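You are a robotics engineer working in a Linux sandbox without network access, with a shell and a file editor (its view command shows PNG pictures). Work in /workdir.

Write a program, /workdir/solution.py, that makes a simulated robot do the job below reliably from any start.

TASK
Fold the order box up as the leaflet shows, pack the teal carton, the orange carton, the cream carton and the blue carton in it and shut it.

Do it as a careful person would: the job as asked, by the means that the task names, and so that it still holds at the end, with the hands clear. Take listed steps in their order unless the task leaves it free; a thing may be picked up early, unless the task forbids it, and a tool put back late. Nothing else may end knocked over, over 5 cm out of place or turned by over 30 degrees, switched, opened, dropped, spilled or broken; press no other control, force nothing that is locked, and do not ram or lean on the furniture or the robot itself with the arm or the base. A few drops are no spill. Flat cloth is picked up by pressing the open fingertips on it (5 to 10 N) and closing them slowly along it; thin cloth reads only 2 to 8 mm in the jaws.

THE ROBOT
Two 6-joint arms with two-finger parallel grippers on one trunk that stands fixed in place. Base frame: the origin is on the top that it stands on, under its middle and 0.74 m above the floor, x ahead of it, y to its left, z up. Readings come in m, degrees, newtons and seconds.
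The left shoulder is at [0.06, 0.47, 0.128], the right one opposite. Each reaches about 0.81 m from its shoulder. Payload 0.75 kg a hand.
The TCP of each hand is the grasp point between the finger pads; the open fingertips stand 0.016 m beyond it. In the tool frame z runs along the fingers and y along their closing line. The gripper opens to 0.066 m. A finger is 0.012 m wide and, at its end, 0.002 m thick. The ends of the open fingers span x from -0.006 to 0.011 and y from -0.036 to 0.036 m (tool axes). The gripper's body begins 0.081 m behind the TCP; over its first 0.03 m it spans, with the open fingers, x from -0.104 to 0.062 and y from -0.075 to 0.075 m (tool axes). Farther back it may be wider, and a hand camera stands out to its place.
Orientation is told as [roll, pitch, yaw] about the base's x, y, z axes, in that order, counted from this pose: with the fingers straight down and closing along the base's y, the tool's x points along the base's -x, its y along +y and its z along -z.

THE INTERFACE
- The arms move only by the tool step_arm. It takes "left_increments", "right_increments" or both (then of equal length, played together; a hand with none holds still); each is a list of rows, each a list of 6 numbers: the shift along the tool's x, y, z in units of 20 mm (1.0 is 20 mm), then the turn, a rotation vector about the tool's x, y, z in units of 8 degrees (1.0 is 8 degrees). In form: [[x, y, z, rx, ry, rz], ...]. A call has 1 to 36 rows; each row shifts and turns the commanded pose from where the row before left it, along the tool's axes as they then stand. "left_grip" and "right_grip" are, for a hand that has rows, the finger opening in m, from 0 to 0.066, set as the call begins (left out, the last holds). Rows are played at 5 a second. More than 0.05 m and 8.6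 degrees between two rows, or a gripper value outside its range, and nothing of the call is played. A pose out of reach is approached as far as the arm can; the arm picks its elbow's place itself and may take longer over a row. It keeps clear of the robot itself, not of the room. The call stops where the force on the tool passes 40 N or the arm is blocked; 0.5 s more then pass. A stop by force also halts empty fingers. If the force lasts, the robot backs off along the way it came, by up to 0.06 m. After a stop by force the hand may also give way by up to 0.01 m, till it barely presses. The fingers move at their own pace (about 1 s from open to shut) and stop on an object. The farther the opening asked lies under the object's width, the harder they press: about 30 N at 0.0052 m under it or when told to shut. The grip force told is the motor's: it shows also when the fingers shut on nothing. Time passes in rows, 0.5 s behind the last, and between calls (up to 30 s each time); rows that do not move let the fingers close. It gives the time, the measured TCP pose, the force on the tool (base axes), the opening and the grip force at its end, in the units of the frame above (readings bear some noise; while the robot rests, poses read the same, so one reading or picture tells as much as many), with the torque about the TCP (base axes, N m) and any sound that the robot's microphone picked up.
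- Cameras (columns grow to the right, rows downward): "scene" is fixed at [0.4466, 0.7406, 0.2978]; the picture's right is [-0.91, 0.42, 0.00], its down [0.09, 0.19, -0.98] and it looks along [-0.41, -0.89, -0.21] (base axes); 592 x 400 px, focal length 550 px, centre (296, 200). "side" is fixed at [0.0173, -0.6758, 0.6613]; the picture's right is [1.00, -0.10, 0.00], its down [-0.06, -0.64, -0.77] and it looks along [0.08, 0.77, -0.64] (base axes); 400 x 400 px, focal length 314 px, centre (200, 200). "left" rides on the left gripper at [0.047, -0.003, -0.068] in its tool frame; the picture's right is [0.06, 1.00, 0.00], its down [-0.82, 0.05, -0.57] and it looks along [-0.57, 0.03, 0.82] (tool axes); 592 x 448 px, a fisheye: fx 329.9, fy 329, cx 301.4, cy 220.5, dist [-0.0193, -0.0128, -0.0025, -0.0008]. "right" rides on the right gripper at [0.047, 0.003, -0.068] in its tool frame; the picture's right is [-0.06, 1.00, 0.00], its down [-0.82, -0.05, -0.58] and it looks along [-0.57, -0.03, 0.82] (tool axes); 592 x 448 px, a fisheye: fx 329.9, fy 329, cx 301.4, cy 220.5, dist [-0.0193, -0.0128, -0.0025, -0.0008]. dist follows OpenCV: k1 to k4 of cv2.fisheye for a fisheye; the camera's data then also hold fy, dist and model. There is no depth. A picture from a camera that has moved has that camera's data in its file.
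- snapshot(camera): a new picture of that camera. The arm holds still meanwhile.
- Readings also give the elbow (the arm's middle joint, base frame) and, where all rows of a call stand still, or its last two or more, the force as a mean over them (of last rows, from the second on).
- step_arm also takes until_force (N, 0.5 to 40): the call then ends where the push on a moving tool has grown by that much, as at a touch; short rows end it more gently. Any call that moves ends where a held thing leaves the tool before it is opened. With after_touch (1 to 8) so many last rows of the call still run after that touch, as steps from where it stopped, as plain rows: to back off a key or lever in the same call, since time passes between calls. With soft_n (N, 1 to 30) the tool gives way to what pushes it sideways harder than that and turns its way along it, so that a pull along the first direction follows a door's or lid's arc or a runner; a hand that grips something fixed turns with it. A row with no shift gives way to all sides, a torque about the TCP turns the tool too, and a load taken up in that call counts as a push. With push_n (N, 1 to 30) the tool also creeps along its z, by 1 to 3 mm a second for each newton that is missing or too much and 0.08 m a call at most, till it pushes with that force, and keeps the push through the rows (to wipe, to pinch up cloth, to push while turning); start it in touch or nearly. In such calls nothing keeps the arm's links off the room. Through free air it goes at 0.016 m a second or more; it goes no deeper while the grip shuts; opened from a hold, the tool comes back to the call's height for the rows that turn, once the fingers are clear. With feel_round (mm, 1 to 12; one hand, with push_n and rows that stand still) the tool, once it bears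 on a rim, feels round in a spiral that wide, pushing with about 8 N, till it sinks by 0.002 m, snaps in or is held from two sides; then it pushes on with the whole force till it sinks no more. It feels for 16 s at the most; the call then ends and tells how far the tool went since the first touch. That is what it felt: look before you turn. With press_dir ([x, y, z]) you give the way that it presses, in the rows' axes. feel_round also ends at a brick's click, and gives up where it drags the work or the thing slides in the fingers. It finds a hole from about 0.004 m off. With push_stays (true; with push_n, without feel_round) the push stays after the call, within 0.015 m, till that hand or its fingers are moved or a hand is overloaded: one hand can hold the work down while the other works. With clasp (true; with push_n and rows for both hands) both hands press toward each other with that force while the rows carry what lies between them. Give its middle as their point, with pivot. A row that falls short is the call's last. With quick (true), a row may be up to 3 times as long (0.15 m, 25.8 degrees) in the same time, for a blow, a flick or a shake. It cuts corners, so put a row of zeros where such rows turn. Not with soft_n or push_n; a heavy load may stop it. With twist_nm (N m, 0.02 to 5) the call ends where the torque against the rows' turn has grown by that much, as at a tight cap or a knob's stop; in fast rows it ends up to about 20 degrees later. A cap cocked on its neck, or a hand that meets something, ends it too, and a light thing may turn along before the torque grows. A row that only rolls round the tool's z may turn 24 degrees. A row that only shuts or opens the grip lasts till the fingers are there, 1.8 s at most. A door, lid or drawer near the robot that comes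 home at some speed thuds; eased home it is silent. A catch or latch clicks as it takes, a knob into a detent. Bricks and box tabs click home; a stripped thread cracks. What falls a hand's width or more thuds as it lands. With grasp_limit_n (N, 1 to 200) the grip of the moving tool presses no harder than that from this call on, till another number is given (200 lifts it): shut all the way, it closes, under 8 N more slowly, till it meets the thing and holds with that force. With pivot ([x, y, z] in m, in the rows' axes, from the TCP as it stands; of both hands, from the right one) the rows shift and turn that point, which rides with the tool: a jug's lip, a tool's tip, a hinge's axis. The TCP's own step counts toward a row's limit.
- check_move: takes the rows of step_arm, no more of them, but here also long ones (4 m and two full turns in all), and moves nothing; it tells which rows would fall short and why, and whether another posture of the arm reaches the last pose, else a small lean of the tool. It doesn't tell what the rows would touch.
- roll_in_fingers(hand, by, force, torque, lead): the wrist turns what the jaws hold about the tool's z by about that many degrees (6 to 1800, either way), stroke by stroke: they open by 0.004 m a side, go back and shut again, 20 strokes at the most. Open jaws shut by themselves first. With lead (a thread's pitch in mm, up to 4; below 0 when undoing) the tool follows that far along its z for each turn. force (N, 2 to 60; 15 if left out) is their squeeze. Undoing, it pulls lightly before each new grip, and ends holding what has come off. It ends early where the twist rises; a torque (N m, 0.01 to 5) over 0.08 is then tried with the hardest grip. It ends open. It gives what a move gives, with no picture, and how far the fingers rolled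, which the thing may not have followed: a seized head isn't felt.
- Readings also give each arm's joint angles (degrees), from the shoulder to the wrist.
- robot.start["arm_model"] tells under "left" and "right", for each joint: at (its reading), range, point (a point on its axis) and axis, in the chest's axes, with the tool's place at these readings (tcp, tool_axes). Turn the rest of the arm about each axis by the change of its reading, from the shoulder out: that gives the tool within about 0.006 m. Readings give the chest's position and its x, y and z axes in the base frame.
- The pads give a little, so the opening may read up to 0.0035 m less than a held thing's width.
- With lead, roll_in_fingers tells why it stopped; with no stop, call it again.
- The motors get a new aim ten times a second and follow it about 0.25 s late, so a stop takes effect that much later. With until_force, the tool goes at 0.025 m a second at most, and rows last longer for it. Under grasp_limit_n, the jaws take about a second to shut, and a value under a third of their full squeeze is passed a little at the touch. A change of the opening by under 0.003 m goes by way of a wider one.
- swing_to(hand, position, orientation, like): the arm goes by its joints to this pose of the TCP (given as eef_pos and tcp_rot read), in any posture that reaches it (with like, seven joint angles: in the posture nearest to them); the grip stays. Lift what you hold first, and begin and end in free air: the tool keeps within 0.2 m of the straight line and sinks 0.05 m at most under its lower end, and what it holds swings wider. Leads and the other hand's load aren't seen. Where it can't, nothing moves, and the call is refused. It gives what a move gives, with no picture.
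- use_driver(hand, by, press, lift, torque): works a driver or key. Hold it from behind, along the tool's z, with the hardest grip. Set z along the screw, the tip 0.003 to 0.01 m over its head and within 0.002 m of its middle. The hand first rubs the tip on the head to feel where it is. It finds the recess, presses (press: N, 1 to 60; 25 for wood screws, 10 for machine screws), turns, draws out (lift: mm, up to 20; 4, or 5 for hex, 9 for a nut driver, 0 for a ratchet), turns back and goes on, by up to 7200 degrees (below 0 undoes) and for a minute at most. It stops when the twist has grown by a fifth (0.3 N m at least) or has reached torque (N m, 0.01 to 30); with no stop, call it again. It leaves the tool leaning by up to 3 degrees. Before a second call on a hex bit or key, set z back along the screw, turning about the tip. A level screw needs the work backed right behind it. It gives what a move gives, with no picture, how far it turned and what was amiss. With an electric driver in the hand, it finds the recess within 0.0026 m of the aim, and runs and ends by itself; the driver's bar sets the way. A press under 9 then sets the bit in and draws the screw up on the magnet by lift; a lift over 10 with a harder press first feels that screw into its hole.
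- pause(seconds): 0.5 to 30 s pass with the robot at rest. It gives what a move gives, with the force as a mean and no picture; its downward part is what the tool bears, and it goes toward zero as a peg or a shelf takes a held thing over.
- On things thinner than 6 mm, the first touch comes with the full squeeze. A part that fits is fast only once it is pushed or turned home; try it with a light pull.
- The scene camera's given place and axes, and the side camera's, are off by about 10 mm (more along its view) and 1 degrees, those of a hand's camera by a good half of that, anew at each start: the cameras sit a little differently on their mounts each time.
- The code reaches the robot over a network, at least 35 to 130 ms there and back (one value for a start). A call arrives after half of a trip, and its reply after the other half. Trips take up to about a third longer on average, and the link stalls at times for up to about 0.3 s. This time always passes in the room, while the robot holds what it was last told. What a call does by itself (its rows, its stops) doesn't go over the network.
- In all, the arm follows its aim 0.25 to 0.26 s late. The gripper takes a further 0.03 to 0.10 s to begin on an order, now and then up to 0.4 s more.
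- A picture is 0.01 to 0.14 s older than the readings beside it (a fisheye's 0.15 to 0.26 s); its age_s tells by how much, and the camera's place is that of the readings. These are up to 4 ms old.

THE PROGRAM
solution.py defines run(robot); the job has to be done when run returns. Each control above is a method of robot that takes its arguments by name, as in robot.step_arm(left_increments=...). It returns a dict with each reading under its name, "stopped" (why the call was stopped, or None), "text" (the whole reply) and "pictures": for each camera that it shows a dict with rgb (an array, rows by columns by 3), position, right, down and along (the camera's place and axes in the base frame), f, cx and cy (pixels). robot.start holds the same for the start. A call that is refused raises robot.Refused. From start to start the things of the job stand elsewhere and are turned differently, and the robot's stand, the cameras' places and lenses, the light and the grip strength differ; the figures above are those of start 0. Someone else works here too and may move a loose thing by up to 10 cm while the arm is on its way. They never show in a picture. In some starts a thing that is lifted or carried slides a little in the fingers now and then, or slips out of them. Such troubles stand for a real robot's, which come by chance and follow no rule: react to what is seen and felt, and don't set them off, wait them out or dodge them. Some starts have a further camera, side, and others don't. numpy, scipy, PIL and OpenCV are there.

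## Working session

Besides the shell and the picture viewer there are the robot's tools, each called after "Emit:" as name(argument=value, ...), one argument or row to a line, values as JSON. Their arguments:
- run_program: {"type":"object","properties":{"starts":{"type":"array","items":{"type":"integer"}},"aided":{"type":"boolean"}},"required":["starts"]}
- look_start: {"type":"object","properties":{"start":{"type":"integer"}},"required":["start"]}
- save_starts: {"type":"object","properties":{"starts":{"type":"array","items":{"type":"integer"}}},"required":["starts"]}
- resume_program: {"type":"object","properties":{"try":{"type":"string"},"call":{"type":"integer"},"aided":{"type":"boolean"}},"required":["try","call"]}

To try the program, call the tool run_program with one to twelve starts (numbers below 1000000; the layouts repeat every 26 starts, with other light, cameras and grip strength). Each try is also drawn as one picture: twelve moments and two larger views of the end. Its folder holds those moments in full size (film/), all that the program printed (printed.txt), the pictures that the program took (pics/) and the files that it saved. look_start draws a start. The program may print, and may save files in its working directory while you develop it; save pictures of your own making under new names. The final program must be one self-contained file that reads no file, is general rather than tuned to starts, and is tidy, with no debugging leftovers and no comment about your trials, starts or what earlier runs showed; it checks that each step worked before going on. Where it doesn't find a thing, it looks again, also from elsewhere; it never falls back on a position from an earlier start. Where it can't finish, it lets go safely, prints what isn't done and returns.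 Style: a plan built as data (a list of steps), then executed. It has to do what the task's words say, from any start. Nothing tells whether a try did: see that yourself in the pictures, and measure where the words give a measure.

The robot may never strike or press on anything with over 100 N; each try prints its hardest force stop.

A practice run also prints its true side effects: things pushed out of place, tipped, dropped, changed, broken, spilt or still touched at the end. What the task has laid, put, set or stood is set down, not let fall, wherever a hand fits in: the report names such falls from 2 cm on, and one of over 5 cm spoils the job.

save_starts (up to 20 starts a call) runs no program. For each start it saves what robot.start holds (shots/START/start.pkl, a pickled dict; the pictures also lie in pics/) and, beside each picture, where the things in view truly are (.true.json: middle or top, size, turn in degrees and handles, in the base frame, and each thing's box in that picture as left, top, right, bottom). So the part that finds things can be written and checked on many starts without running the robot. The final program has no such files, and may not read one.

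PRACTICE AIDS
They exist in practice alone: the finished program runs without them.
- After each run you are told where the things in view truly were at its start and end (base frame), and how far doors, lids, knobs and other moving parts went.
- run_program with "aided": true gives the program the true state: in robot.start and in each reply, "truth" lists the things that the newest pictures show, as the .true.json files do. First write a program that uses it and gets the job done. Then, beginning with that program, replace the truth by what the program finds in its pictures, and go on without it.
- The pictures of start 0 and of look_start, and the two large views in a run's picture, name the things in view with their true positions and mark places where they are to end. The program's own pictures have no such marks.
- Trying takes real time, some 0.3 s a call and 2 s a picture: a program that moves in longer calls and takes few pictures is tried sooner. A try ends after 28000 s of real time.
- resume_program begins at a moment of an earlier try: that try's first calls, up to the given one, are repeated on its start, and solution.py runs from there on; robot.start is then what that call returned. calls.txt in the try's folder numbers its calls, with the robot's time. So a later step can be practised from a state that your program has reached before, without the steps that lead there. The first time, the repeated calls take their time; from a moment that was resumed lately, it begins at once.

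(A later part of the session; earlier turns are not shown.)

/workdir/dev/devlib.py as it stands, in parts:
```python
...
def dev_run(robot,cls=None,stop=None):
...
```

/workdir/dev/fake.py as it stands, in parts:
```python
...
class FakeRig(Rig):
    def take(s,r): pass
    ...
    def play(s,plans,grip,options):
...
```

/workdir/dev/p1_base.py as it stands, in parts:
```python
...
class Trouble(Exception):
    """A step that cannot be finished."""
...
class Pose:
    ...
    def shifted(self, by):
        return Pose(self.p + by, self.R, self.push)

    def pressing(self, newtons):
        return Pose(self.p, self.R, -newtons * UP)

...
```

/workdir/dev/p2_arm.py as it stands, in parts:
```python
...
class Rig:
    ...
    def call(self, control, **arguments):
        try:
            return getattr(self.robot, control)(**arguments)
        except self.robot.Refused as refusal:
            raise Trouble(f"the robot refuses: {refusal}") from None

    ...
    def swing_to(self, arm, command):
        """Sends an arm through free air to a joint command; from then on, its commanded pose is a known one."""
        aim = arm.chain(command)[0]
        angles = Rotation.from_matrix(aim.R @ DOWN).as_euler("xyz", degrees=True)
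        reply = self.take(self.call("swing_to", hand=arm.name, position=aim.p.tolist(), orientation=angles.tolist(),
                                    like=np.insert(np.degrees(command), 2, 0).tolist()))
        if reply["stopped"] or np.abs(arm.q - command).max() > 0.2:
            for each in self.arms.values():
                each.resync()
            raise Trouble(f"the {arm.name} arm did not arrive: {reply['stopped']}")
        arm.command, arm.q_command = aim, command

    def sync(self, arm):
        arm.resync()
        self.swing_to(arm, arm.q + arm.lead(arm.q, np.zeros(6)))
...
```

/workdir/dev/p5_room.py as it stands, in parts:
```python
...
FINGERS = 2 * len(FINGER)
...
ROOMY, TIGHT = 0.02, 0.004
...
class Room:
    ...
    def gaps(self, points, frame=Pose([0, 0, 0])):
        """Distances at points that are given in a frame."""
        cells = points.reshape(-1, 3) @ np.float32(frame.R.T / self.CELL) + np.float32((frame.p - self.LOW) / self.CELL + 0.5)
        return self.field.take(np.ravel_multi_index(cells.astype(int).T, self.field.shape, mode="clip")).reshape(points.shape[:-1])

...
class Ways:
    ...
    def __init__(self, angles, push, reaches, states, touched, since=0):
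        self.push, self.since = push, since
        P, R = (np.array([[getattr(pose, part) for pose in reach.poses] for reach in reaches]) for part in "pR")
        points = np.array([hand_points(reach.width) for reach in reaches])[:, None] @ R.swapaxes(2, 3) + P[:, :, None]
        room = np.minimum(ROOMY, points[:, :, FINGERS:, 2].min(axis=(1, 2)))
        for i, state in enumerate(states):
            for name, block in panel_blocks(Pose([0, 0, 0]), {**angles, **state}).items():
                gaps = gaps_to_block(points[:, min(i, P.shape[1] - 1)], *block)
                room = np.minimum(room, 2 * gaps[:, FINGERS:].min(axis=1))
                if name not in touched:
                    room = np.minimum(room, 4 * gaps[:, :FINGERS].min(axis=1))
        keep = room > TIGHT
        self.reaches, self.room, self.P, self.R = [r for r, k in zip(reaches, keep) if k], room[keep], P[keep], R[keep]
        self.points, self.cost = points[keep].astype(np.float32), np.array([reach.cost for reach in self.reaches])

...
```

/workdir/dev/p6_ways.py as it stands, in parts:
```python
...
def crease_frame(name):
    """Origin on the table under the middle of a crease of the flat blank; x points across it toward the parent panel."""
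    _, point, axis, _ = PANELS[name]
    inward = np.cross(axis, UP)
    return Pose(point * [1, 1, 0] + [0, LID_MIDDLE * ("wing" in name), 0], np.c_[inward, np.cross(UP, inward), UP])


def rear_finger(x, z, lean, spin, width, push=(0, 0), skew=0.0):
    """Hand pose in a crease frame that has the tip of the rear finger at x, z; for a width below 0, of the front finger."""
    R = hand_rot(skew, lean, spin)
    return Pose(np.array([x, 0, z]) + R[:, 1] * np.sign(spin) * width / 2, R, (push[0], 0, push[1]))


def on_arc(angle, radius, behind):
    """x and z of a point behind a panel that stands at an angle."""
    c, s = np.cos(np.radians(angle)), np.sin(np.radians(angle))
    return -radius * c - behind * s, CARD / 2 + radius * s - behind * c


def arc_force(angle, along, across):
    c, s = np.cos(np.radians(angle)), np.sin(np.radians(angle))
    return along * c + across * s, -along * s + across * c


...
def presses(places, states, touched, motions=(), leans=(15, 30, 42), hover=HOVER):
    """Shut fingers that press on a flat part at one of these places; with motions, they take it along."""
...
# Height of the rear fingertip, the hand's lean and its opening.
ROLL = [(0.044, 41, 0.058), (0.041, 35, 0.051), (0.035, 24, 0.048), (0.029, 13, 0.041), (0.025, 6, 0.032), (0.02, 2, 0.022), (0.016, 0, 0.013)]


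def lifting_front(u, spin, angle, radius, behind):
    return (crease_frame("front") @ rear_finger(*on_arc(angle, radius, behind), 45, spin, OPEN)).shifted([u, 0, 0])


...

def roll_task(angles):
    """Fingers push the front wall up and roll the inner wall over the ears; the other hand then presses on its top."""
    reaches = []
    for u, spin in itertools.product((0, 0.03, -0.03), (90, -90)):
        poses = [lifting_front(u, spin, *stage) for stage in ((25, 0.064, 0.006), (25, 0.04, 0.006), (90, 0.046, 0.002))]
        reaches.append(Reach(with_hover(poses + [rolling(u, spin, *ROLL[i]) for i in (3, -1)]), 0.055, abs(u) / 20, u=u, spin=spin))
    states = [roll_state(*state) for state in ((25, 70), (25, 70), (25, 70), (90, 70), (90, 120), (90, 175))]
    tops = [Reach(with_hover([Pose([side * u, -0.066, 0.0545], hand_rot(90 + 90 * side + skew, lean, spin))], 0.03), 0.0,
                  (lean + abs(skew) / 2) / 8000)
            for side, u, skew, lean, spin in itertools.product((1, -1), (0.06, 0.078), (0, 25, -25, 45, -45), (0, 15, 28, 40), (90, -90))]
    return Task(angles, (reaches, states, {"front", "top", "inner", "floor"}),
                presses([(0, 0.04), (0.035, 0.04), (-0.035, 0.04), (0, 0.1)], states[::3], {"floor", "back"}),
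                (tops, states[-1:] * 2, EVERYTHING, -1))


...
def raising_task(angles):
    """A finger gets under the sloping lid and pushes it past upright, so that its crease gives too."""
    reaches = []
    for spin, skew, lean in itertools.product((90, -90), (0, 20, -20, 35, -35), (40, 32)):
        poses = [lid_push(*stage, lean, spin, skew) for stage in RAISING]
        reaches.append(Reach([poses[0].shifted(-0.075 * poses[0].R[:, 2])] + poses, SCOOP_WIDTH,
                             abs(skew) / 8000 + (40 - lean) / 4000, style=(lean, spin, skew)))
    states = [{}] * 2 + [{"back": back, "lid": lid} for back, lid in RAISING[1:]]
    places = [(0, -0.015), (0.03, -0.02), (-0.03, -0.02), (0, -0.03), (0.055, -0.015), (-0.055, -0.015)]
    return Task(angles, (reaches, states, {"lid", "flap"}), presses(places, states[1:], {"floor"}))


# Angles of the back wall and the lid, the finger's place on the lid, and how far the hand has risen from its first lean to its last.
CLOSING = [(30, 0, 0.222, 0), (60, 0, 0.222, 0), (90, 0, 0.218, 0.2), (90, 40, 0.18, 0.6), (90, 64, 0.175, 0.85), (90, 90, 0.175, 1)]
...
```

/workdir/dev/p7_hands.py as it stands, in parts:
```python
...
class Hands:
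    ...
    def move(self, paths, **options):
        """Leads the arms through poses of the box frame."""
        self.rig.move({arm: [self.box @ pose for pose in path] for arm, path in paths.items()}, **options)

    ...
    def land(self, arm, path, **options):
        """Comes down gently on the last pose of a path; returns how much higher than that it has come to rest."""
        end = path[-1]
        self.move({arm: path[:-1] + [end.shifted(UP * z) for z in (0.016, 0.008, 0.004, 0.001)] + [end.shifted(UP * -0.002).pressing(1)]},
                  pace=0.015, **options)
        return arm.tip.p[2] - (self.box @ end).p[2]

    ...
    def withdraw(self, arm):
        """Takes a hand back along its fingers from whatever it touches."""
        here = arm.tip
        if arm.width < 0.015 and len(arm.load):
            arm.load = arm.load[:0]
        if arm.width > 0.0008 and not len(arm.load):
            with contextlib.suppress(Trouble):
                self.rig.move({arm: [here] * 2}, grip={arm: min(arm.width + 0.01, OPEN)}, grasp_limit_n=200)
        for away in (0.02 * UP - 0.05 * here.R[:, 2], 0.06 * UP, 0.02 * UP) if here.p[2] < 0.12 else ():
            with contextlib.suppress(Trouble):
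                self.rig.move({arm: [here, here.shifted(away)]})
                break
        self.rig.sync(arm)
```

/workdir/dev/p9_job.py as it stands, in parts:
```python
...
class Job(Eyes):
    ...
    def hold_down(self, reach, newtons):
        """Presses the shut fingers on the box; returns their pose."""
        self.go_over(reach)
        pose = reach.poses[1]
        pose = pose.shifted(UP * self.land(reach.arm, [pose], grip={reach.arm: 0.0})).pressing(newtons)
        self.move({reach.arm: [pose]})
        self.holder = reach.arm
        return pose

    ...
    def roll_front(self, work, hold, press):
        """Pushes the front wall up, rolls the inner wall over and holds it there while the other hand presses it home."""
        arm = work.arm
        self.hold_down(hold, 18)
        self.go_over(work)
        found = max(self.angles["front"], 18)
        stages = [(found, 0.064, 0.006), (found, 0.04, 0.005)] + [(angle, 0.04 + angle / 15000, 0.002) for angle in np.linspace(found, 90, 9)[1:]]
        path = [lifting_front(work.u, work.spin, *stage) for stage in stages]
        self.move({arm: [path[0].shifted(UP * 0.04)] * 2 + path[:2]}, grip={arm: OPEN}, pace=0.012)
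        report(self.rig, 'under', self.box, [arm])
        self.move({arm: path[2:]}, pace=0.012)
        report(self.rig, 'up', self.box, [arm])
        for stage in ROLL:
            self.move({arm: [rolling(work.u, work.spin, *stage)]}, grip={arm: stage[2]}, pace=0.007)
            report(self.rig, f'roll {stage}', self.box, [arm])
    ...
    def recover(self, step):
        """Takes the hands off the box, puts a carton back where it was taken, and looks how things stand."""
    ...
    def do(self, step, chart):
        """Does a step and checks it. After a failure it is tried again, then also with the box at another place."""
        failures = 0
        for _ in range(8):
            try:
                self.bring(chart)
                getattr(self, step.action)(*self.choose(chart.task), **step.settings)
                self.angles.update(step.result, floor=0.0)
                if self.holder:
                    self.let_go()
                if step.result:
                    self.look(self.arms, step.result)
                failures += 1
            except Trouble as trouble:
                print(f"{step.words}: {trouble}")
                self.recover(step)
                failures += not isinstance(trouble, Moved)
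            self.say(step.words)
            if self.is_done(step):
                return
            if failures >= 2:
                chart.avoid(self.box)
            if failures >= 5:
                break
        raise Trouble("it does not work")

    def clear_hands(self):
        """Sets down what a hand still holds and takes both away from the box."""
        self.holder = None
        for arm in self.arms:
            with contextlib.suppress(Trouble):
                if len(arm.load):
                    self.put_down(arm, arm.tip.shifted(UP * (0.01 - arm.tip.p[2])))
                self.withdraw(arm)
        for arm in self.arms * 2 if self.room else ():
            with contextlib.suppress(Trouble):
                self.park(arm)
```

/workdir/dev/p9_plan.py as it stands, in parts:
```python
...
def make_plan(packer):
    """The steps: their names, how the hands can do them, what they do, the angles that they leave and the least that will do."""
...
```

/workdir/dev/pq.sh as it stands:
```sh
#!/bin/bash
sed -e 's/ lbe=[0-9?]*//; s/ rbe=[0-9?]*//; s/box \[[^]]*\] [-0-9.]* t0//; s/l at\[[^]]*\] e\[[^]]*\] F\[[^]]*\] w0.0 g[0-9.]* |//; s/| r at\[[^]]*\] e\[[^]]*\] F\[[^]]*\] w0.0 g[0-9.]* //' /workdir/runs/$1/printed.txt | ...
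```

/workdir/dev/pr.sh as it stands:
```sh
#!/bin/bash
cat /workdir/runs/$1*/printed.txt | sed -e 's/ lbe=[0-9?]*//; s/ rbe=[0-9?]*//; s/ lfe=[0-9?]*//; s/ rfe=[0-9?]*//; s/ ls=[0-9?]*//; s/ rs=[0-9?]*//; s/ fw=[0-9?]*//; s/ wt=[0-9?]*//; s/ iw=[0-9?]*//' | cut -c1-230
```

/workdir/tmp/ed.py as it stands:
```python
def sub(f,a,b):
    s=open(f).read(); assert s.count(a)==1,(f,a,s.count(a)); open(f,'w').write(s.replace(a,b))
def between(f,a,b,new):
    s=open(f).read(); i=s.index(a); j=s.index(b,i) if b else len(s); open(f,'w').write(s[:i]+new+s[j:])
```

```bash
cd /workdir; dev/pq.sh 054_start13 | cut -c1-260 | sed -n 1,75p; cat dev/fake.py
```

```text
   misses [0.39 1.03 0.36 0.67 0.54 0.6  0.59 0.57 1.   0.88 0.74 0.31 0.78 0.6 ] [0.89 0.98 0.94 0.95 0.77 0.87 0.9  0.85 0.93 0.92 1.   0.96 0.92 0.91]
   off [-6.98  0.64  0.  ] 0.36469639041116353
   room [141.79 194.59   0.  ] 79.36469639041115 0.30987178007853844 -0.1688178358863213
## 34 t=39 cpu=5 survey  
   [-0.13  0.04  0.01  0.5   1.77  2.84] [-0.46  5.03  1.17] [-0.36 -0.95 -0.35] [-0.05  1.22  0.93]
   [-0.35 -0.43  0.28  2.03  1.47 -1.06] [ 9.38 -3.27 -7.78] [ 0.54 -0.36 -0.1 ] [ 0.05 -1.22  0.47]
total 171 
   ->(20,-14,100)n2 toll0/0 flsu:20 frsu:15 trfei:18 trbei:18 tlbei:12 tlfei:18 
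   ->(20,-18,40)n6 toll0/0 bfwu:20 
   ->(20,-18,80)n4 toll0/0 riwiis:20 
   ->(4,-18,-70)n15 toll0/0 cbw:20 ffu:20 flwu:20 frwu:20 rl:7 
   ->(16,-10,-160)n9 toll0/0 ptc:19 poc:19 pcc:19 pbc:19 sl:20
   shift [ 152. -132.] 99 -> [ 200. -140.] 100 2
   use room 20 l c3 [ 50 -30   3] z[-0.2  0.1 -1. ] x[ 0.8 -0.5 -0.3] q5 57 || r c0 [  0 220   3] z[ 0.  0. -1.] x[ 0.5 -0.9  0. ] q5 47
   use room 15 r c7 [-115    0    4] z[ 0.1  0.  -1. ] x[-0.  1. -0.] q5 40 || l c8 [13  0  3] z[-0.6  0.3 -0.7] x[-0.5 -0.9 -0. ] q5 36
prise z0=0.5 g7.9 N14 at[-4.4  -1.11  0.79] z[ 0.14 -0.   -0.99] -> g9.7 w50 at[-39.64  -1.62  25.78]  ls=32
65 land 0.1 r at[-133   11   19] e[-0.3 -0.9  2.1] F[-3 -1 16] w54.0 g0.0  ls=11
66 top  r at[-57  11  44] e[-6.5 -0.8 -1.6] F[-14   6   7] w55.1 g0.1  lfe=-6 ls=139-6
   over 5 137.12072931411828 0.03471125198571394 [ -3.9 -15.2   7. ]  lfe=-6 ls=139-6
   over 6 143.7320023625577 0.034283394462373565 [ -2.7 -14.2  12.2]  lfe=-22 ls=145-22
   over 10 149.27400886807365 0.033711847550836053 [ -2.9 -16.2  14. ]  lfe=-39 ls=150-39
69 held  r at[-50  11  37] e[-5.6 -0.9 -3.2] F[-11   4   8] w55.1 g0.8  lfe=-60 ls=155-60
## 74 t=141 cpu=86 fold the left side up  lfe=-32 ls=92-32
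   use room 14 l c5 [115   0   4] z[-0.1  0.  -1. ] x[ 0.  1. -0.] q5 27 || r c5 [-13   0   3] z[ 0.5  0.  -0.9] x[0.9 0.  0.5] q5 27
prise z0=0.9 g5.0 g7.5 N17 at[ 2.08 -0.87  1.38] z[ 0.16  0.   -0.99] -> g9.2 w57 at[-32.55  -0.84  33.21]  rs=42 lfe=-32 ls=92-32
91 land 0.9 l at[131   9  20] e[0.4 0.3 2.9] F[ 3 -2  9] w54.8 g0.0  rs=17 lfe=-32 ls=92-32
92 top l at[51  9 45] e[ 2.4 -0.3 -0.8] F[20  2  7] w55.4 g1.1  rfe=-8 rs=140 lfe=-32-8 ls=92-32
   over 5 141.2934988559674 0.03799979938834837 [-4.7 19.2  7.5]  rfe=-8 rs=140 lfe=-32-8 ls=92-32
   over 6 146.42226568685112 0.03805087638553719 [-3.7 19.2  8.6]  rfe=-22 rs=145 lfe=-32-22 ls=92-32
   over 10 151.75464936936788 0.03719449608412469 [-4.6 19.  12.2]  rfe=-37 rs=150 lfe=-32-37 ls=92-32
95 held l at[45  8 36] e[ 2.  -0.5 -3.4] F[11  1  8] w55.2 g0.5  rfe=-62 rs=156 lfe=-32-62 ls=92-32
## 100 t=196 cpu=86 fold the right side up  rfe=-33 rs=92 lfe=-32-33 ls=92-32
   use room 18 r c0 [  96 -104   34] z[-0.  0. -1.] x[-0. -1. -0.] q5 67 || l c7 [  0 170   3] z[-0.4  0.2 -0.9] x[ 0.8 -0.4 -0.5] q5 43
110 ear  r at[ 85 -39  37] e[ 0.1 -4.5  2.1] F[-11   2   1] w2.4 g33.0 box [0.203, -0.14, 0.002] 100.0 t1 rfe=155 fw=1 rs=87 lfe=-32?-33 ls=92?-32?
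## 117 t=226 cpu=87 turn the right front ear in  rfe=86 rs=88 lfe=-32?-33? ls=92?-32?
   use room 16 l c4 [ 96 104  34] z[-0.   0.3 -1. ] x[-0.  -1.  -0.3] q5 54 || r c6 [-50   0   3] z[ 0.   0.7 -0.7] x[ 1. -0. -0.] q5 85
127 ear l at[85 34 35] e[-0.8 -0.6  1. ] F[12 -3  0] w2.5 g32.8  rfe=86 rs=86 lfe=-32 ls=92-32
## 134 t=254 cpu=87 turn the right back ear in  rfe=86 rs=88 lfe=-32 ls=92-32
   use room 12 r c4 [-96 104  34] z[ 0.   0.3 -1. ] x[ 0.  -1.  -0.3] q5 34 || l c3 [50  0  3] z[-0.4  0.2 -0.9] x[-0.5 -0.9 -0. ] q5 41
145 ear  r at[-87  41  33] e[-2.   6.  -1.6] F[-13   9   7] w2.9 g33.1  rfe=86 rs=53 lfe=-32 ls=93
## 152 t=287 cpu=87 turn the left back ear in  rfe=86 rs=74 lfe=-32? ls=92
   use room 16 r c0 [ -96 -104   34] z[ 0.  0. -1.] x[0. 1. 0.] q5 52 || l c7 [  0 170   3] z[-0.4  0.2 -0.9] x[ 0.8 -0.4 -0.5] q5 44
163 ear  r at[-88 -33  35] e[-2.5  1.9  0.5] F[ 4 -3  2] w1.9 g32.1  rfe=86? rs=74? lfe=159 bw=-1 ls=90 l=1
## 170 t=318 cpu=88 turn the left front ear in  rfe=86? rs=74? lfe=86 ls=89
   shift [ 201. -149.] 95 -> [ 200. -180.] 40 6
   use room 20 r c0 [104   0  27] z[-0.3  0.  -1. ] x[0. 1. 0.] q5 81
   use room 20 r c7 [   0 -143    4] z[ 0.   0.1 -1. ] x[-1. -0. -0.] q5 49 || l c6 [ 0 30  3] z[-0.  -0.7 -0.7] x[ 1. -0. -0.] q5 36
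prise z0=0.9 g5.8 N14 at[-5.9  -0.12  0.77] z[ 0.14 -0.   -0.99] -> g6.4 w33 at[-84.44  -0.28  37.31]  rfe=86 iw=21 wt=26 rs=75 lfe=86 ls=89
195 land -0.6 r at[   2 -158   19] e[ 1.8 -1.6  1.4] F[ 2 -1  5] w54.2 g0.0  rfe=86 iw=6 wt=9 rs=75 lfe=86 ls=89
196 top  r at[   1 -118   44] e[ 1.2 -7.2 -0.3] F[ 1 -5  3] w55.1 g1.6  rfe=86 iw=12 wt=18 fw=12 rs=75 lfe=86 ls=89
197 fork  r at[   0 -132   27] e[ 0.3 -2.7 -1.4] F[-7  2  3] w1.8 g32.5  rfe=86 iw=15 wt=20 fw=14 rs=75 lfe=86 ls=89
198 bent  r at[   0 -108   46] e[0.3 3.  1.6] F[0 0 6] w1.9 g33.2  rfe=86 iw=23 wt=58 fw=32 rs=75 lfe=87 ls=89
## 205 t=380 cpu=89 bend the front wall up  rfe=86 iw=10 wt=32 fw=24 rs=75 lfe=87 ls=89
   shift [ 198. -177.] 40 -> [ 200. -180.] 80 4
   use room 20 r c0 [104   0  27] z[-0.3  0.  -1. ] x[-0. -1. -0.] q5 81
   use room 16 r c2 [ -30 -190   48] z[ 0.   0.3 -0.9] x[ 1. -0. -0.] q5 52 || l c5 [35 40  3] z[-0.5  0.  -0.9] x[ 0.  1. -0.] q5 40 || l c5 [ 60 -66  54] z[-0.6  0.  -0.8] x[-0. -1. -0.] q5 43
228 roll (90, 34, 60, 0.036, 10, 0.047) r at[-31 -56  53] e[-0.9 -1.1  2.8] F[ 4 -6  3] w46.7 g0.4  rfe=96 iw=21 wt=70 fw=84 rs=84 lfe=89 ls=89
229 roll (90, 42, 72, 0.035, 5, 0.042) r at[-30 -57  43] e[-0.2 -1.6  3. ] F[ 5 -6  4] w41.8 g0.2  rfe=90 iw=21 wt=88 fw=83 rs=90 lfe=89 ls=89
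230 roll (90, 45, 90, 0.034, 2, 0.035) r at[-30 -60  33] e[-0.1 -0.8  1.8] F[-1 -1  8] w35.0 g0.7  rfe=89 iw=40 wt=90 fw=87 rs=90 lfe=89 ls=90
  !! 231 ['stopped in row 2 (right hand): the held thing left the tool; the commanded pose is now the measured one']
232 roll (90, 48, 107, 0.033, 0, 0.025) r at[-27 -61  27] e[3.3 2.8 1.9] F[ 3 -1  3] w25.7 g2.3  rfe=90 iw=48 wt=97 fw=88 rs=90 lfe=90 ls=90
233 roll (90, 55, 120, 0.032, 0, 0.012) r at[-26 -65  27] e[3.9 2.8 5.1] F[-6  8  5] w17.3 g33.1  rfe=90 iw=64 wt=96 fw=89 rs=90 lfe=90 ls=90
234 home  r at[-26 -65  27] e[4.1 3.7 5.9] F[-9  8  7] w17.3 g16.6  rfe=90 iw=66 wt=94 fw=89 rs=90 lfe=90 ls=90
238 landed  r at[-24 -69  27] e[ 5.8 -0.1  6.2] F[-5  4  4] w17.3 g16.1  rfe=90 iw=66 wt=94 fw=89 rs=90 lfe=90 ls=90
239 press  r at[-24 -68  27] e[5.9 0.1 7.8] F[ 1  1 17] w17.3 g16.3  rfe=90 iw=66 wt=94 fw=89 rs=90 lfe=90 ls=90
240 limit 10  r at[-24 -68  27] e[5.9 0.1 7.8] F[ 0  3 17] w17.5 g10.7  rfe=90 iw=66 wt=94 fw=89 rs=90 lfe=90 ls=90
241 limit 6  r at[-24 -68  27] e[5.9 0.1 7.6] F[ 3  1 17] w17.8 g7.4  rfe=90 iw=66 wt=94 fw=89 rs=90 lfe=90 ls=90
242 press  r at[-24 -68  27] e[5.9 0.  7.5] F[ 2  2 17] w17.8 g7.0  rfe=90 iw=65 wt=95 fw=89 rs=90 lfe=90 ls=90
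243 open  r at[-24 -69  27] e[ 6.2 -0.2  6.2] F[ 0  3 -8] w17.9 g7.5  rfe=90 iw=65 wt=95 fw=89 rs=90 lfe=90 ls=90
## 248 t=441 cpu=91 roll the inner wall into its slots box [0.226, -0.187, 0.05] 80.0 t13 rfe=89 iw=50 wt=75 fw=83 rs=90 lfe=89 bw=2 ls=90
   use room 16 r c2 [ -30 -190   48] z[ 0.   0.3 -0.9] x[ 1. -0. -0.] q5 52 || l c5 [35 40  3] z[-0.5  0.  -0.9] x[ 0.  1. -0.] q5 42 || l c5 [ 78 -66  54] z[-0.6  0.  -0.8] x[-0. -1. -0.] q5 43
260 roll (90, 34, 60, 0.036, 10, 0.047) r at[-30 -59  53] e[-0.4 -4.4  3.1] F[ 5 -8  4] w47.0 g0.7  rfe=87 iw=44 wt=74 fw=49 rs=89 lfe=89 ls=90
261 roll (90, 42, 72, 0.035, 5, 0.042) r at[-30 -62  49] e[-0.4 -7.1  9.2] F[ 0 -5 14] w42.1 g0.9  rfe=87 iw=43 wt=77 fw=47 rs=90 lfe=87 ls=90
262 roll (90, 45, 90, 0.034, 2, 0.035) r at[-30 -75  41] e[ -0.  -16.3  10. ] F[-3 -9 20] w36.2 g3.4  rfe=87 iw=40 wt=86 fw=32 rs=91 lfe=87 ls=91
263 roll (90, 48, 107, 0.033, 0, 0.025) r at[-30 -84  35] e[  0.1 -20.2  10.1] F[  2 -12  18] w27.6 g7.5  rfe=87 iw=38 wt=91 fw=23 rs=91 lfe=87 ls=91
import sys; sys.path.insert(0,'/workdir/dev')
import devlib; from devlib import *
devlib.report=lambda *a,**k:None
class FakeRobot:
    class Refused(Exception): pass
    def __init__(s,n): s.start=pickle.load(open(f'/workdir/shots/{n}/start.pkl','rb'));s.n=0;s.t=0;s.truth={}
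    def ang(s): return ''
class FakeRig(Rig):
    def take(s,r): pass
    def pause(s,seconds): s.robot.t+=seconds+.5
    def sync(s,a): pass
    def settle(s,a,q): a.q=q.copy()
    def play(s,plans,grip,options):
        n=len(next(iter(plans.values())));s.robot.t+=n*.2+.6;s.robot.n+=1;j=s.job
        for a in grip: a.width=.039 if options.get('grasp_limit_n')==18 else .009 if j.step.startswith('roll') and j.holder and .012<a.width<.014 else max(grip[a],0)
        worst={}
        for i in range(n):
            for a,p in plans.items():
                aim=a.chain(p[i][3])[0];d,t=a.command.gap(aim)
                if d>.05 or t>8.6: print('  ?? row too long',d,t)
                if np.abs(p[i][1]-a.q_goal).max()>.35: print('  ?? joint jump',np.degrees(p[i][1]-a.q_goal))
                a.goal,a.q_goal,a.way,a.q_command=p[i];a.q=a.q_goal;a.command=aim;a.squeeze=8
            if i%2 and i<n-1: continue
            P=[j.points_of(a) for a in j.arms]
            g={'hands':gap_between(*P),'room':min(j.room.gaps(p).min() for p in P)}
            for k,v in g.items(): worst[k]=min(worst.get(k,1),v)
        bad={k:round(v*1e3) for k,v in worst.items() if v<.007}
        if bad: print('  ?? gaps',s.robot.n,bad)
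    def swing(s,a,tip,q):
        q=a.joints_for(tip,q,a.way);s.robot.t+=1.2+np.abs(q-a.q).max()*.6;s.robot.n+=1
        a.goal,a.q_goal,a.q=tip,q,q;a.command=a.chain(q)[0]
class Dry(Dev):
    def __init__(s,n,layout=None):
        s.n=n;r=FakeRobot(n);s.rig=FakeRig(r);s.rig.job=s;s.arms=list(s.rig.arms.values());s.angles=dict.fromkeys(PANELS,0.);s.holder=None;s.cartons={}
        from layouts import truth
        b=truth(n)['order box'];s.box=on_table(*b['centre'][:2],b['yaw']);way=np.sign(s.box.R[0,1]);s.room=room_for('A' if b['yaw']>0 else 'B',truth(n).get('picking tray'),s.find_leaflet(None,way,None))
        for a in s.arms: t=parking_place(a);s.rig.swing(a,t,a.joints_along(t)[0])
    def look(s,arms,loose=()): s.rig.pause(.5)
    def save(s): pass
    def find_carton(s,name,arm=None):
        from layouts import truth
        t=truth(s.n)[name+' carton'];return s.cartons.setdefault(name,Pose([*t['centre'][:2],.004],rot_z(t['yaw'])))
    def prise_up(s,name,work,hold,**k):
        s.hold_down(hold,20);s.go_over(work);devlib.print=lambda *a:None;s.prise(work,**k);del devlib.print;s.angles[name]=10
    def say(s,tag): print('##',s.rig.robot.n,tag,f't={s.rig.robot.t:.0f} cpu={time.process_time():.0f}')

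if __name__=='__main__':
    j=Dry(int(sys.argv[1]));plan=make_plan("left" if j.box.yaw>0 else "right");charts=make_charts(plan,dict(j.angles),j.arms,j.room);print(sys.argv[1],'charts',time.process_time())
    itinerary(j,plan,charts)
    if len(sys.argv)>2: j.go(plan,charts);j.clear_hands()
    import resource;print('rss',resource.getrusage(0).ru_maxrss>>10)
```

```bash
cd /workdir; mkdir -p old/c11; cp dev/*.py old/c11/; cat > tmp/e1.py <<'EOF'
import sys; sys.path.insert(0,'tmp')
from ed import *
f='dev/p6_ways.py'
sub(f,"ROLL = [(0.044, 41, 0.058), (0.041, 35, 0.051), (0.035, 24, 0.048), (0.029, 13, 0.041), (0.025, 6, 0.032), (0.02, 2, 0.022), (0.016, 0, 0.013)]",
"ROLL = [(0.051, 56, 0.057), (0.051, 56, 0.047), (0.045, 40, 0.047), (0.036, 24, 0.047), (0.029, 13, 0.041), (0.025, 6, 0.032),\n        (0.02, 2, 0.022), (0.016, 0, 0.013)]")
between(f,"def lifting_front(","def roll_task(",'''def lifting_front(u, spin, angle, radius, behind, newtons=0):
    lean = np.interp(angle, [45, 90], [45, ROLL[0][1]])
    return (crease_frame("front") @ rear_finger(*on_arc(angle, radius, behind), lean, spin, OPEN, arc_force(angle, 0, newtons))).shifted([u, 0, 0])


def rolling(u, spin, height, lean, width):
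    return (crease_frame("front") @ rear_finger(-0.0035, height, lean, spin, width, (min(lean / 8, 5), 0))).shifted([u, 0, 0])


''')
sub(f,"(90, 0.046, 0.002))]","(90, 0.05, 0.002))]")
sub(f,"for i in (3, -1)]","for i in (4, -1)]")
f='dev/p5_room.py'
sub(f,"        room = np.minimum(ROOMY, points[:, :, FINGERS:, 2].min(axis=(1, 2)))\n","        room, nimble = np.minimum(ROOMY, points[:, :, FINGERS:, 2].min(axis=(1, 2))), 4 if reaches[0].width else 1.5\n")
sub(f,"4 * gaps[:, :FINGERS].min(axis=1))","nimble * gaps[:, :FINGERS].min(axis=1))")
f='dev/p9_job.py'
sub(f,'''        pose = reach.poses[1]
        pose = pose.shifted(UP * self.land(reach.arm, [pose], grip={reach.arm: 0.0})).pressing(newtons)
''','''        if reach.arm.width > 0.03:
            self.move({reach.arm: reach.poses[:1] * 2}, grip={reach.arm: 0.0})
        height = self.land(reach.arm, reach.poses[1:2], grip={reach.arm: 0.0})
        if height > 0.007:
            raise Trouble("the holding hand has come down on something else")
        pose = reach.poses[1].shifted(UP * height).pressing(newtons)
''')
sub(f,"[(angle, 0.04 + angle / 15000, 0.002) for angle in np.linspace(found, 90, 9)[1:]]","[\n            (angle, 0.039 + angle / 8500, 0.002, 5) for angle in np.linspace(found, 90, 9)[1:]]")
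sub(f,'''                self.recover(step)
''','''                with contextlib.suppress(Trouble):
                    self.recover(step)
''')
f='dev/p7_hands.py'
sub(f,"min(arm.width + 0.01, OPEN)}, grasp_limit_n=200)\n        for away","min(2 * arm.width + 0.012, OPEN)}, grasp_limit_n=200)\n        for away")
sub(f,"self.rig.move({arm: [here] * 2}, grip={arm: min(2","self.rig.move({arm: [here] * 3}, grip={arm: min(2")
f='dev/p2_arm.py'
sub(f,'''        reply = self.take(self.call("swing_to", hand=arm.name, position=aim.p.tolist(), orientation=angles.tolist(),
                                    like=np.insert(np.degrees(command), 2, 0).tolist()))
        if reply''','''        try:
            reply = self.take(self.call("swing_to", hand=arm.name, position=aim.p.tolist(), orientation=angles.tolist(),
                                        like=np.insert(np.degrees(command), 2, 0).tolist()))
        except Trouble as trouble:
            print('   !!', trouble)
            rows = np.linspace(arm.q_command, command, 2 + int(np.abs(command - arm.q_command).max() / 0.07))[1:]
            for first in range(0, len(rows), 12):
                self.play({arm: [(arm.goal, q, arm.way, q) for q in rows[first:first + 12]]}, {}, {})
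            return
        if reply''')
EOF
python3 tmp/e1.py && cat tmp/ed.py; (OMP_NUM_THREADS=1 python3 dev/fake.py 13 go > tmp/f13.txt 2>&1 & OMP_NUM_THREADS=1 python3 dev/fake.py 2 go > tmp/f2.txt 2>&1; wait); cut -c1-200 tmp/f13.txt | grep -v '^   over\|carton'; head -8 tmp/f2.txt; grep -c '##' tmp/f2.txt; grep '??\|Error\|: ' tmp/f2.txt
```

```text
def sub(f,a,b):
    s=open(f).read(); assert s.count(a)==1,(f,a,s.count(a)); open(f,'w').write(s.replace(a,b))
def between(f,a,b,new):
    s=open(f).read(); i=s.index(a); j=s.index(b,i) if b else len(s); open(f,'w').write(s[:i]+new+s[j:])
Traceback (most recent call last):
  File "/workdir/dev/fake.py", line 48, in <module>
    j=Dry(int(sys.argv[1]));plan=make_plan("left" if j.box.yaw>0 else "right");charts=make_charts(plan,dict(j.angles),j.arms,j.room);print(sys.argv[1],'charts',time.process_time())
                                                                                      ~~~~~~~~~~~^^^^^^^^^^^^^^^^^^^^^^^^^^^^^^^^^^^
  File "/workdir/dev/p9_plan.py", line 35, in make_charts
    charts.insert(0, charts[0] if same else Chart(step.task(before, **step.settings), before, arms, room, later))
                                            ~~~~~^^^^^^^^^^^^^^^^^^^^^^^^^^^^^^^^^^^^^^^^^^^^^^^^^^^^^^^^^^^^^^^
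  File "/workdir/dev/p5_room.py", line 228, in __init__
    self.there = cramp_cost(over_stations(lambda box: task.room_at(arms, box, room))) + later
                            ~~~~~~~~~~~~~^^^^^^^^^^^^^^^^^^^^^^^^^^^^^^^^^^^^^^^^^^^
  File "/workdir/dev/p5_room.py", line 213, in over_stations
    values[1:-1, 1:-1] = np.reshape([measure(station((i + 1, j + 1, k))) for i, j, k in np.ndindex(*np.add(shape, [-2, -2, 0]))],
                                     ~~~~~~~^^^^^^^^^^^^^^^^^^^^^^^^^^^^
  File "/workdir/dev/p5_room.py", line 228, in <lambda>
    self.there = cramp_cost(over_stations(lambda box: task.room_at(arms, box, room))) + later
                                                      ~~~~~~~~~~~~^^^^^^^^^^^^^^^^^
  File "/workdir/dev/p5_room.py", line 178, in room_at
    found = round_box > TIGHT and self.options(arms, box, room, 0.25, 4)
                                  ~~~~~~~~~~~~^^^^^^^^^^^^^^^^^^^^^^^^^^
  File "/workdir/dev/p5_room.py", line 165, in options
    least, cost = min(least, rooms[order[0]]), cost + ways.cost[order[0]]
                                   ~~~~~^^^
IndexError: index 0 is out of bounds for axis 0 with size 0
Traceback (most recent call last):
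  File "/workdir/dev/fake.py", line 48, in <module>
    j=Dry(int(sys.argv[1]));plan=make_plan("left" if j.box.yaw>0 else "right");charts=make_charts(plan,dict(j.angles),j.arms,j.room);print(sys.argv[1],'charts',time.process_time())
                                                                                      ~~~~~~~~~~~^^^^^^^^^^^^^^^^^^^^^^^^^^^^^^^^^^^
  File "/workdir/dev/p9_plan.py", line 35, in make_charts
    charts.insert(0, charts[0] if same else Chart(step.task(before, **step.settings), before, arms, room, later))
                                            ~~~~~^^^^^^^^^^^^^^^^^^^^^^^^^^^^^^^^^^^^^^^^^^^^^^^^^^^^^^^^^^^^^^^
  File "/workdir/dev/p5_room.py", line 228, in __init__
0
    self.there = cramp_cost(over_stations(lambda box: task.room_at(arms, box, room))) + later
    self.there = cramp_cost(over_stations(lambda box: task.room_at(arms, box, room))) + later
IndexError: index 0 is out of bounds for axis 0 with size 0
```

```bash
cd /workdir; cat > tmp/t1.py <<'EOF'
import sys; sys.path.insert(0,'/workdir/dev')
from devlib import *
angles=dict.fromkeys(PANELS,0.)
for st in make_plan('left'):
    t=st.task(angles,**st.settings)
    print(st.words,[(len(w.reaches),int((w.room>.012).sum())) for w in (t.work,*t.helps)])
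    angles={**angles,**st.result}
EOF
python3 tmp/t1.py; sed -i 's/4 if reaches\[0\].width else 1.5/4 if reaches[0].width else 4/' dev/p5_room.py; python3 tmp/t1.py
```

```text
fold the left side up [(28, 28), (607, 528)]
fold the right side up [(28, 28), (549, 452)]
turn the right front ear in [(8, 8), (361, 325)]
turn the right back ear in [(8, 8), (350, 310)]
turn the left back ear in [(8, 8), (338, 295)]
turn the left front ear in [(8, 8), (325, 281)]
bend the front wall up [(4, 4), (385, 273)]
roll the inner wall into its slots [(6, 6), (279, 190), (160, 160)]
crease the back wall [(62, 60), (189, 125)]
fold the flap up [(56, 56), (420, 400)]
fold the left wing up [(28, 28), (501, 468)]
fold the right wing up [(28, 28), (485, 431)]
raise the lid [(20, 20), (0, 0)]
pack the teal carton [(7, 7)]
pack the orange carton [(7, 7)]
pack the cream carton [(7, 7)]
pack the blue carton [(7, 7)]
shut the lid [(60, 52), (18, 18)]
fold the left side up [(28, 28), (652, 576)]
fold the right side up [(28, 28), (596, 500)]
turn the right front ear in [(8, 8), (371, 335)]
turn the right back ear in [(8, 8), (363, 321)]
turn the left back ear in [(8, 8), (351, 313)]
turn the left front ear in [(8, 8), (339, 300)]
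bend the front wall up [(4, 4), (437, 333)]
roll the inner wall into its slots [(6, 6), (315, 236), (160, 160)]
crease the back wall [(62, 60), (211, 175)]
fold the flap up [(56, 56), (420, 400)]
fold the left wing up [(28, 28), (510, 475)]
fold the right wing up [(28, 28), (494, 438)]
raise the lid [(20, 20), (5, 0)]
pack the teal carton [(7, 7)]
pack the orange carton [(7, 7)]
pack the cream carton [(7, 7)]
pack the blue carton [(7, 7)]
shut the lid [(60, 52), (18, 18)]
```

```bash
cd /workdir; ls runs | tail -30; dev/pr.sh 048_start24 | tail -22 | cut -c1-220; echo; grep -n -i 'raise\|use ' runs/049_start24/printed.txt runs/052_start24/printed.txt | cut -c1-330 | head -20
```

```text
036_start24
037_start24
038_start24
039_start24
040_start24
041_start24
042_start24
043_start24
044_start24
045_start24
046_start24
047_start0
047_start1
047_start2
047_start3
047_start4
047_start6
048_start24
049_start24
050_start24
051_start24
052_start24
053_start24
054_start1
054_start13
054_start18
054_start2
054_start4
054_start6
055_start13
  File "solution.py", line 8, in run
    script(j,8)
    ~~~~~~^^^^^
  File "solution.py", line 5, in script
    j.go(plan[first:last],charts[first:last])
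    ~~~~^^^^^^^^^^^^^^^^^^^^^^^^^^^^^^^^^^^^^
  File "/workdir/dev/devlib.py", line 65, in go
    s.bring(chart);s.step=step.words;getattr(s,step.action)(*s.choose(chart.task),**step.settings);s.after(step);s.say(step.words);s.save()
                                     ~~~~~~~~~~~~~~~~~~~~~~^^^^^^^^^^^^^^^^^^^^^^^^^^^^^^^^^^^^^^^
  File "/workdir/dev/p7_job.py", line 399, in shut
    self.move({arm: [at(stage)]}, pace=0.006)
    ~~~~~~~~~^^^^^^^^^^^^^^^^^^^^^^^^^^^^^^^^
  File "/workdir/dev/p7_job.py", line 15, in move
    self.rig.move({arm: [self.box @ pose for pose in path] for arm, path in paths.items()}, **options)
    ~~~~~~~~~~~~~^^^^^^^^^^^^^^^^^^^^^^^^^^^^^^^^^^^^^^^^^^^^^^^^^^^^^^^^^^^^^^^^^^^^^^^^^^^^^^^^^^^^^
  File "/workdir/dev/p2_arm.py", line 193, in move
    self.play({arm: plan[first:first + 34] for arm, plan in plans.items()}, grip or {}, options)
    ~~~~~~~~~^^^^^^^^^^^^^^^^^^^^^^^^^^^^^^^^^^^^^^^^^^^^^^^^^^^^^^^^^^^^^^^^^^^^^^^^^^^^^^^^^^^
  File "/workdir/dev/p2_arm.py", line 217, in play
    raise Trouble(f"a move was cut short: {reply['stopped'] or 'out of reach'}")
devlib.Trouble: a move was cut short: stopped in row 2 (left hand): the force on the tool passed its limit at 43 N (the readings are from after the stop); the commanded pose is now the measured one

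runs/049_start24/printed.txt:2:   use room 20 l c0 [ 40 -68  25] z[ 0.  0. -1.] x[ 1. -0.  0.] q5 65
runs/049_start24/printed.txt:3:   use room 7 r c2 [  7 252  27] z[ 0.2 -0.6 -0.8] x[ 0.9  0.3 -0. ] q5 27 || l c7 [  0 -30   3] z[ 0.   0.3 -1. ] x[-0.   1.   0.3] q5 71
runs/049_start24/printed.txt:4:294 raised l at[  0 -24   4] e[ 0.8  4.8 -0.4] F[-3  0 19] w0.0 g23.1 | r at[  8   4 173] e[ 0.6  2.9 -0.3] F[-8 13 -3] w55.1 g0.4 box [0.349, 0.075, 0.002] 120.0 t0 lbe=90 llw=88? ls=89 lfe=90? l=25 bw=90 fw=90 wt=81 iw=98 rbe=85? rs=90 rlw=90? rfe=90 lf=100
runs/049_start24/printed.txt:5:## 298 raise the lid box [0.349, 0.076, 0.002] 120.0 t0 lbe=85 llw=88? ls=89 lfe=90? l=7 bw=33? fw=90 wt=81 iw=98 rbe=86 rs=90 rlw=90? rfe=90 lf=82
runs/049_start24/printed.txt:7:   use room 14 r c0 [  0 229  74] z[ 0.  -0.8 -0.6] x[ 1.  0. -0.] q5 48 || l c0 [  0 -77  36] z[ 0.   0.5 -0.8] x[-1.  0. -0.] q5 89
runs/052_start24/printed.txt:1:   use room 18 l c0 [ 50 283  19] z[ 0.  -0.6 -0.8] x[-1.  0. -0.] q5 66 || r c3 [  0 207   3] z[ 0.4  0.2 -0.9] x[0.8 0.4 0.5] q5 44
runs/052_start24/printed.txt:13:   use room 14 r c5 [-125  199   19] z[ 0.6  0.3 -0.8] x[ 0.4 -0.9 -0. ] q5 32 || l c6 [-12 190   3] z[-0.6  0.3 -0.7] x[-0.5 -0.9 -0. ] q5 39
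runs/052_start24/printed.txt:25:   use room 19 l c3 [ 40 -68  25] z[-0.5  0.  -0.9] x[-0.9 -0.   0.5] q5 45
runs/052_start24/printed.txt:26:   use room 20 l c0 [123 190  19] z[-0.6  0.  -0.8] x[ 0.  1. -0.] q5 45 || r c9 [ -8 190   3] z[ 0.5  0.  -0.9] x[-0.  1. -0.] q5 33
runs/052_start24/printed.txt:38:   use room 7 l c0 [  0 216  27] z[ 0.  -0.6 -0.8] x[-1.  0. -0.] q5 44 || r c7 [  0 -30   3] z[ 0.   0.3 -1. ] x[-0.   1.   0.3] q5 76
runs/052_start24/printed.txt:39:288 raised l at[  2   6 173] e[ 1.6  1.8 -1.7] F[ 7 11 -1] w55.5 g0.3 | r at[  0 -25   3] e[ 0.5  2.3 -2.5] F[-2  2 16] w0.0 g25.5 box [0.327, -0.005, 0.002] 61.0 t0 lbe=84? llw=89? ls=89 lfe=90 l=23 bw=90 fw=90 wt=82 iw=97 rbe=85? rs=90 rlw=95? rfe=90 lf=62
runs/052_start24/printed.txt:40:## 292 raise the lid box [0.327, -0.005, 0.002] 61.0 t0 lbe=86 llw=89? ls=89 lfe=90 l=9 bw=44? fw=90 wt=82 iw=97 rbe=86 rs=90 rlw=95? rfe=90? lf=62
runs/052_start24/printed.txt:42:   use room 20 r c3 [-36 -19  12] z[ 0.2  0.  -1. ] x[-1.   0.  -0.2] q5 50
runs/052_start24/printed.txt:43:   use room 20 r c0 [-247  153   43] z[ 0.  0. -1.] x[-0.9 -0.4  0. ] q5 57
runs/052_start24/printed.txt:50:   use room 20 r c3 [-36 -19  12] z[ 0.2  0.  -1. ] x[-1.   0.  -0.2] q5 50
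runs/052_start24/printed.txt:51:   use room 18 r c3 [-321  123   43] z[ 0.2  0.1 -1. ] x[-0.9 -0.3 -0.2] q5 42
runs/052_start24/printed.txt:58:   use room 20 r c3 [-36 -19  12] z[ 0.2  0.  -1. ] x[-1.   0.  -0.2] q5 50
runs/052_start24/printed.txt:59:   use room 20 r c0 [-212   70   43] z[ 0.  0. -1.] x[-0.9 -0.3  0. ] q5 57
runs/052_start24/printed.txt:66:   use room 20 r c3 [-36 -19  12] z[ 0.2  0.  -1. ] x[-1.   0.  -0.2] q5 50
runs/052_start24/printed.txt:67:   use room 18 r c3 [-287   39   43] z[ 0.2  0.1 -1. ] x[-0.9 -0.4 -0.2] q5 43
```

```bash
cd /workdir; cat > tmp/e1.py <<'EOF'
import sys; sys.path.insert(0,'tmp')
from ed import *
f='dev/p5_room.py'
sub(f,"        room, nimble = np.minimum(ROOMY, points[:, :, FINGERS:, 2].min(axis=(1, 2))), 4 if reaches[0].width else 4\n","        room = np.minimum(ROOMY, points[:, :, FINGERS:, 2].min(axis=(1, 2)))\n")
sub(f,"nimble * gaps[:, :FINGERS].min(axis=1))",'(1.2 if "side" in name else 4) * gaps[:, :FINGERS].min(axis=1))')
f='dev/p6_ways.py'
sub(f,"places = [(0, -0.015), (0.03, -0.02), (-0.03, -0.02), (0, -0.03), (0.055, -0.015), (-0.055, -0.015)]","places = [(u, v) for u in (0, 0.04, -0.04) for v in (-0.027, -0.021)]")
sub(f,'presses(places, states[1:], {"floor"}))\n\n\n# Angles','presses(places, states[1:], {"floor"}, leans=(14, 19, 24)))\n\n\n# Angles')
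EOF
python3 tmp/e1.py; python3 tmp/t1.py | tail -7;  (OMP_NUM_THREADS=1 python3 dev/fake.py 13 go > tmp/f13.txt 2>&1 & OMP_NUM_THREADS=1 python3 dev/fake.py 2 go > tmp/f2.txt 2>&1; wait); for f in tmp/f13.txt tmp/f2.txt; do head -9 $f | cut -c1-150; grep -c '##' $f; grep '??\|Error\|: ' $f; done
```

```text
fold the right wing up [(28, 28), (494, 438)]
raise the lid [(20, 20), (37, 6)]
pack the teal carton [(7, 7)]
pack the orange carton [(7, 7)]
pack the cream carton [(7, 7)]
pack the blue carton [(7, 7)]
shut the lid [(60, 52), (18, 18)]
13 charts 60.827309782
total 156 
   ->(22,-12,100)n3 toll0/0 flsu:20 frsu:15 trfei:20 trbei:20 
   ->(20,-8,120)n2 toll0/0 tlbei:17 tlfei:20 
   ->(20,-18,40)n8 toll0/0 bfwu:20 
   ->(20,-18,80)n4 toll0/0 riwiis:20 
   ->(4,-18,-70)n15 toll0/0 cbw:20 ffu:20 flwu:20 frwu:20 
   ->(20,-4,130)n16 toll0/0 rl:16 ptc:19 poc:19 pcc:19 pbc:19 sl:20
   shift [ 158. -134.] 99 -> [ 220. -120.] 100 3
18
  ?? gaps 154 {'room': -4}
  ?? gaps 156 {'room': -4}
  ?? gaps 157 {'room': -4}
  ?? gaps 213 {'room': 6}
  ?? gaps 226 {'room': 0}
  ?? gaps 227 {'room': 0}
  ?? gaps 228 {'room': 0}
  ?? gaps 236 {'room': 0}
  ?? gaps 237 {'room': 0}
  ?? gaps 238 {'room': 0}
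  ?? gaps 245 {'room': 0}
  ?? gaps 246 {'room': 0}
  ?? gaps 247 {'room': 0}
  ?? gaps 254 {'room': 0}
  ?? gaps 255 {'room': 0}
  ?? gaps 256 {'room': 0}
2 charts 112.628533081
total 79 flsu:20 
   ->(16,6,-70)n2 toll0/1 frsu:13 trfei:20 
   ->(26,4,20)n9 toll1/0 trbei:20 tlbei:20 tlfei:20 bfwu:15 riwiis:20 cbw:20 
   ->(34,-8,60)n6 toll26/0 ffu:18 flwu:16 frwu:18 rl:16 ptc:20 poc:20 pcc:20 pbc:20 sl:17
   use room 20 l c7 [-115    0    4] z[ 0.1  0.  -1. ] x[-0. -1. -0.] q5 38 || r c8 [13  0  3] z[-0.6 -0.3 -0.7] x[-0.5  0.9 -0. ] q5 42
   over 5 143.0940702985492 0.04048682479949845 [ 0.9 -0.2 -0.1] 
   over 6 149.13759260622507 0.040967391150158454 [ 0.9 -0.2 -0.1] 
## 16 fold the left side up t=47 cpu=113
18
  ?? gaps 203 {'room': 0}
  ?? gaps 204 {'room': 0}
  ?? gaps 205 {'room': 0}
  ?? gaps 214 {'room': 0}
  ?? gaps 215 {'room': 0}
  ?? gaps 216 {'room': 0}
  ?? gaps 226 {'room': 0}
  ?? gaps 227 {'room': 0}
  ?? gaps 228 {'room': 0}
  ?? gaps 236 {'room': 0}
  ?? gaps 237 {'room': 0}
  ?? gaps 238 {'room': 0}
```

```bash
cd /workdir; grep -n -B8 -A6 'gaps 154' tmp/f13.txt | cut -c1-200; cat solution.py
```

```text
33-   shift [ 200. -180.] 40 -> [ 200. -180.] 80 4
34-   use room 20 r c0 [-96   0  28] z[ 0.  0. -1.] x[0. 1. 0.] q5 51
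35-   use room 20 r c2 [ -30 -109   46] z[ 0.   0.7 -0.7] x[ 1. -0. -0.] q5 51 || l c9 [  0 100   3] z[-0.4 -0.2 -0.9] x[-0.5  0.9 -0. ] q5 40 || l c5 [ 60 -66  54] z[-0.6  0.  -0.8] x[-0. -1. -0.] q5
36-## 143 roll the inner wall into its slots t=360 cpu=69
37-   shift [ 200. -180.] 80 -> [  40. -180.] -70 15
38-   use room 16 r c0 [  0 -68  25] z[ 0.  0. -1.] x[-1.  0. -0.] q5 50
39-   shift [  60. -200.] -20 -> [  40. -180.] -70 5
40-   use room 19 r c2 [-40 -68  25] z[ 0.3  0.  -1. ] x[ 1.  -0.   0.3] q5 60
41:  ?? gaps 154 {'room': -4}
42-   use room 20 r c0 [ 40 -68  25] z[ 0.  0. -1.] x[ 1. -0.  0.] q5 50 || l c6 [ 0 88  3] z[ 0.3 -0.6 -0.7] x[-0.9 -0.5 -0. ] q5 51
43-  ?? gaps 156 {'room': -4}
44-  ?? gaps 157 {'room': -4}
45-## 167 crease the back wall t=417 cpu=71
46-   use room 20 l c5 [-41 285  19] z[ 0.3 -0.6 -0.8] x[ 0.9  0.4 -0. ] q5 65 || r c5 [ 12 207   3] z[-0.5  0.  -0.9] x[-0.9 -0.   0.5] q5 37
47-   over 5 106.02750442451524 0.030347571164186807 [-0.3 -0.1  0.7] 
import sys; sys.path.insert(0,'/workdir/dev')
import devlib
def run(robot):
    devlib.go_on(robot,'054_start13',170,6,9)
```

```bash
cd /workdir; cat > solution.py <<'EOF'
import sys; sys.path.insert(0,'/workdir/dev')
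import devlib
def run(robot):
    devlib.dev_run(robot)
EOF
sed -i "s/for k,v in g.items(): worst\[k\]=min(worst.get(k,1),v)/g={'hands':g['hands'],**{f'{a.name}{j.room.gaps(p).argmin()}@{np.round(p[j.room.gaps(p).argmin()],2)}':j.room.gaps(p).min() for a,p in zip(j.arms,P)}}\n            for k,v in g.items(): worst[k]=min(worst.get(k,1),v)/" dev/fake.py
(OMP_NUM_THREADS=1 python3 dev/fake.py 13 go > tmp/f13.txt 2>&1 &)
```

```text
(no output)
```

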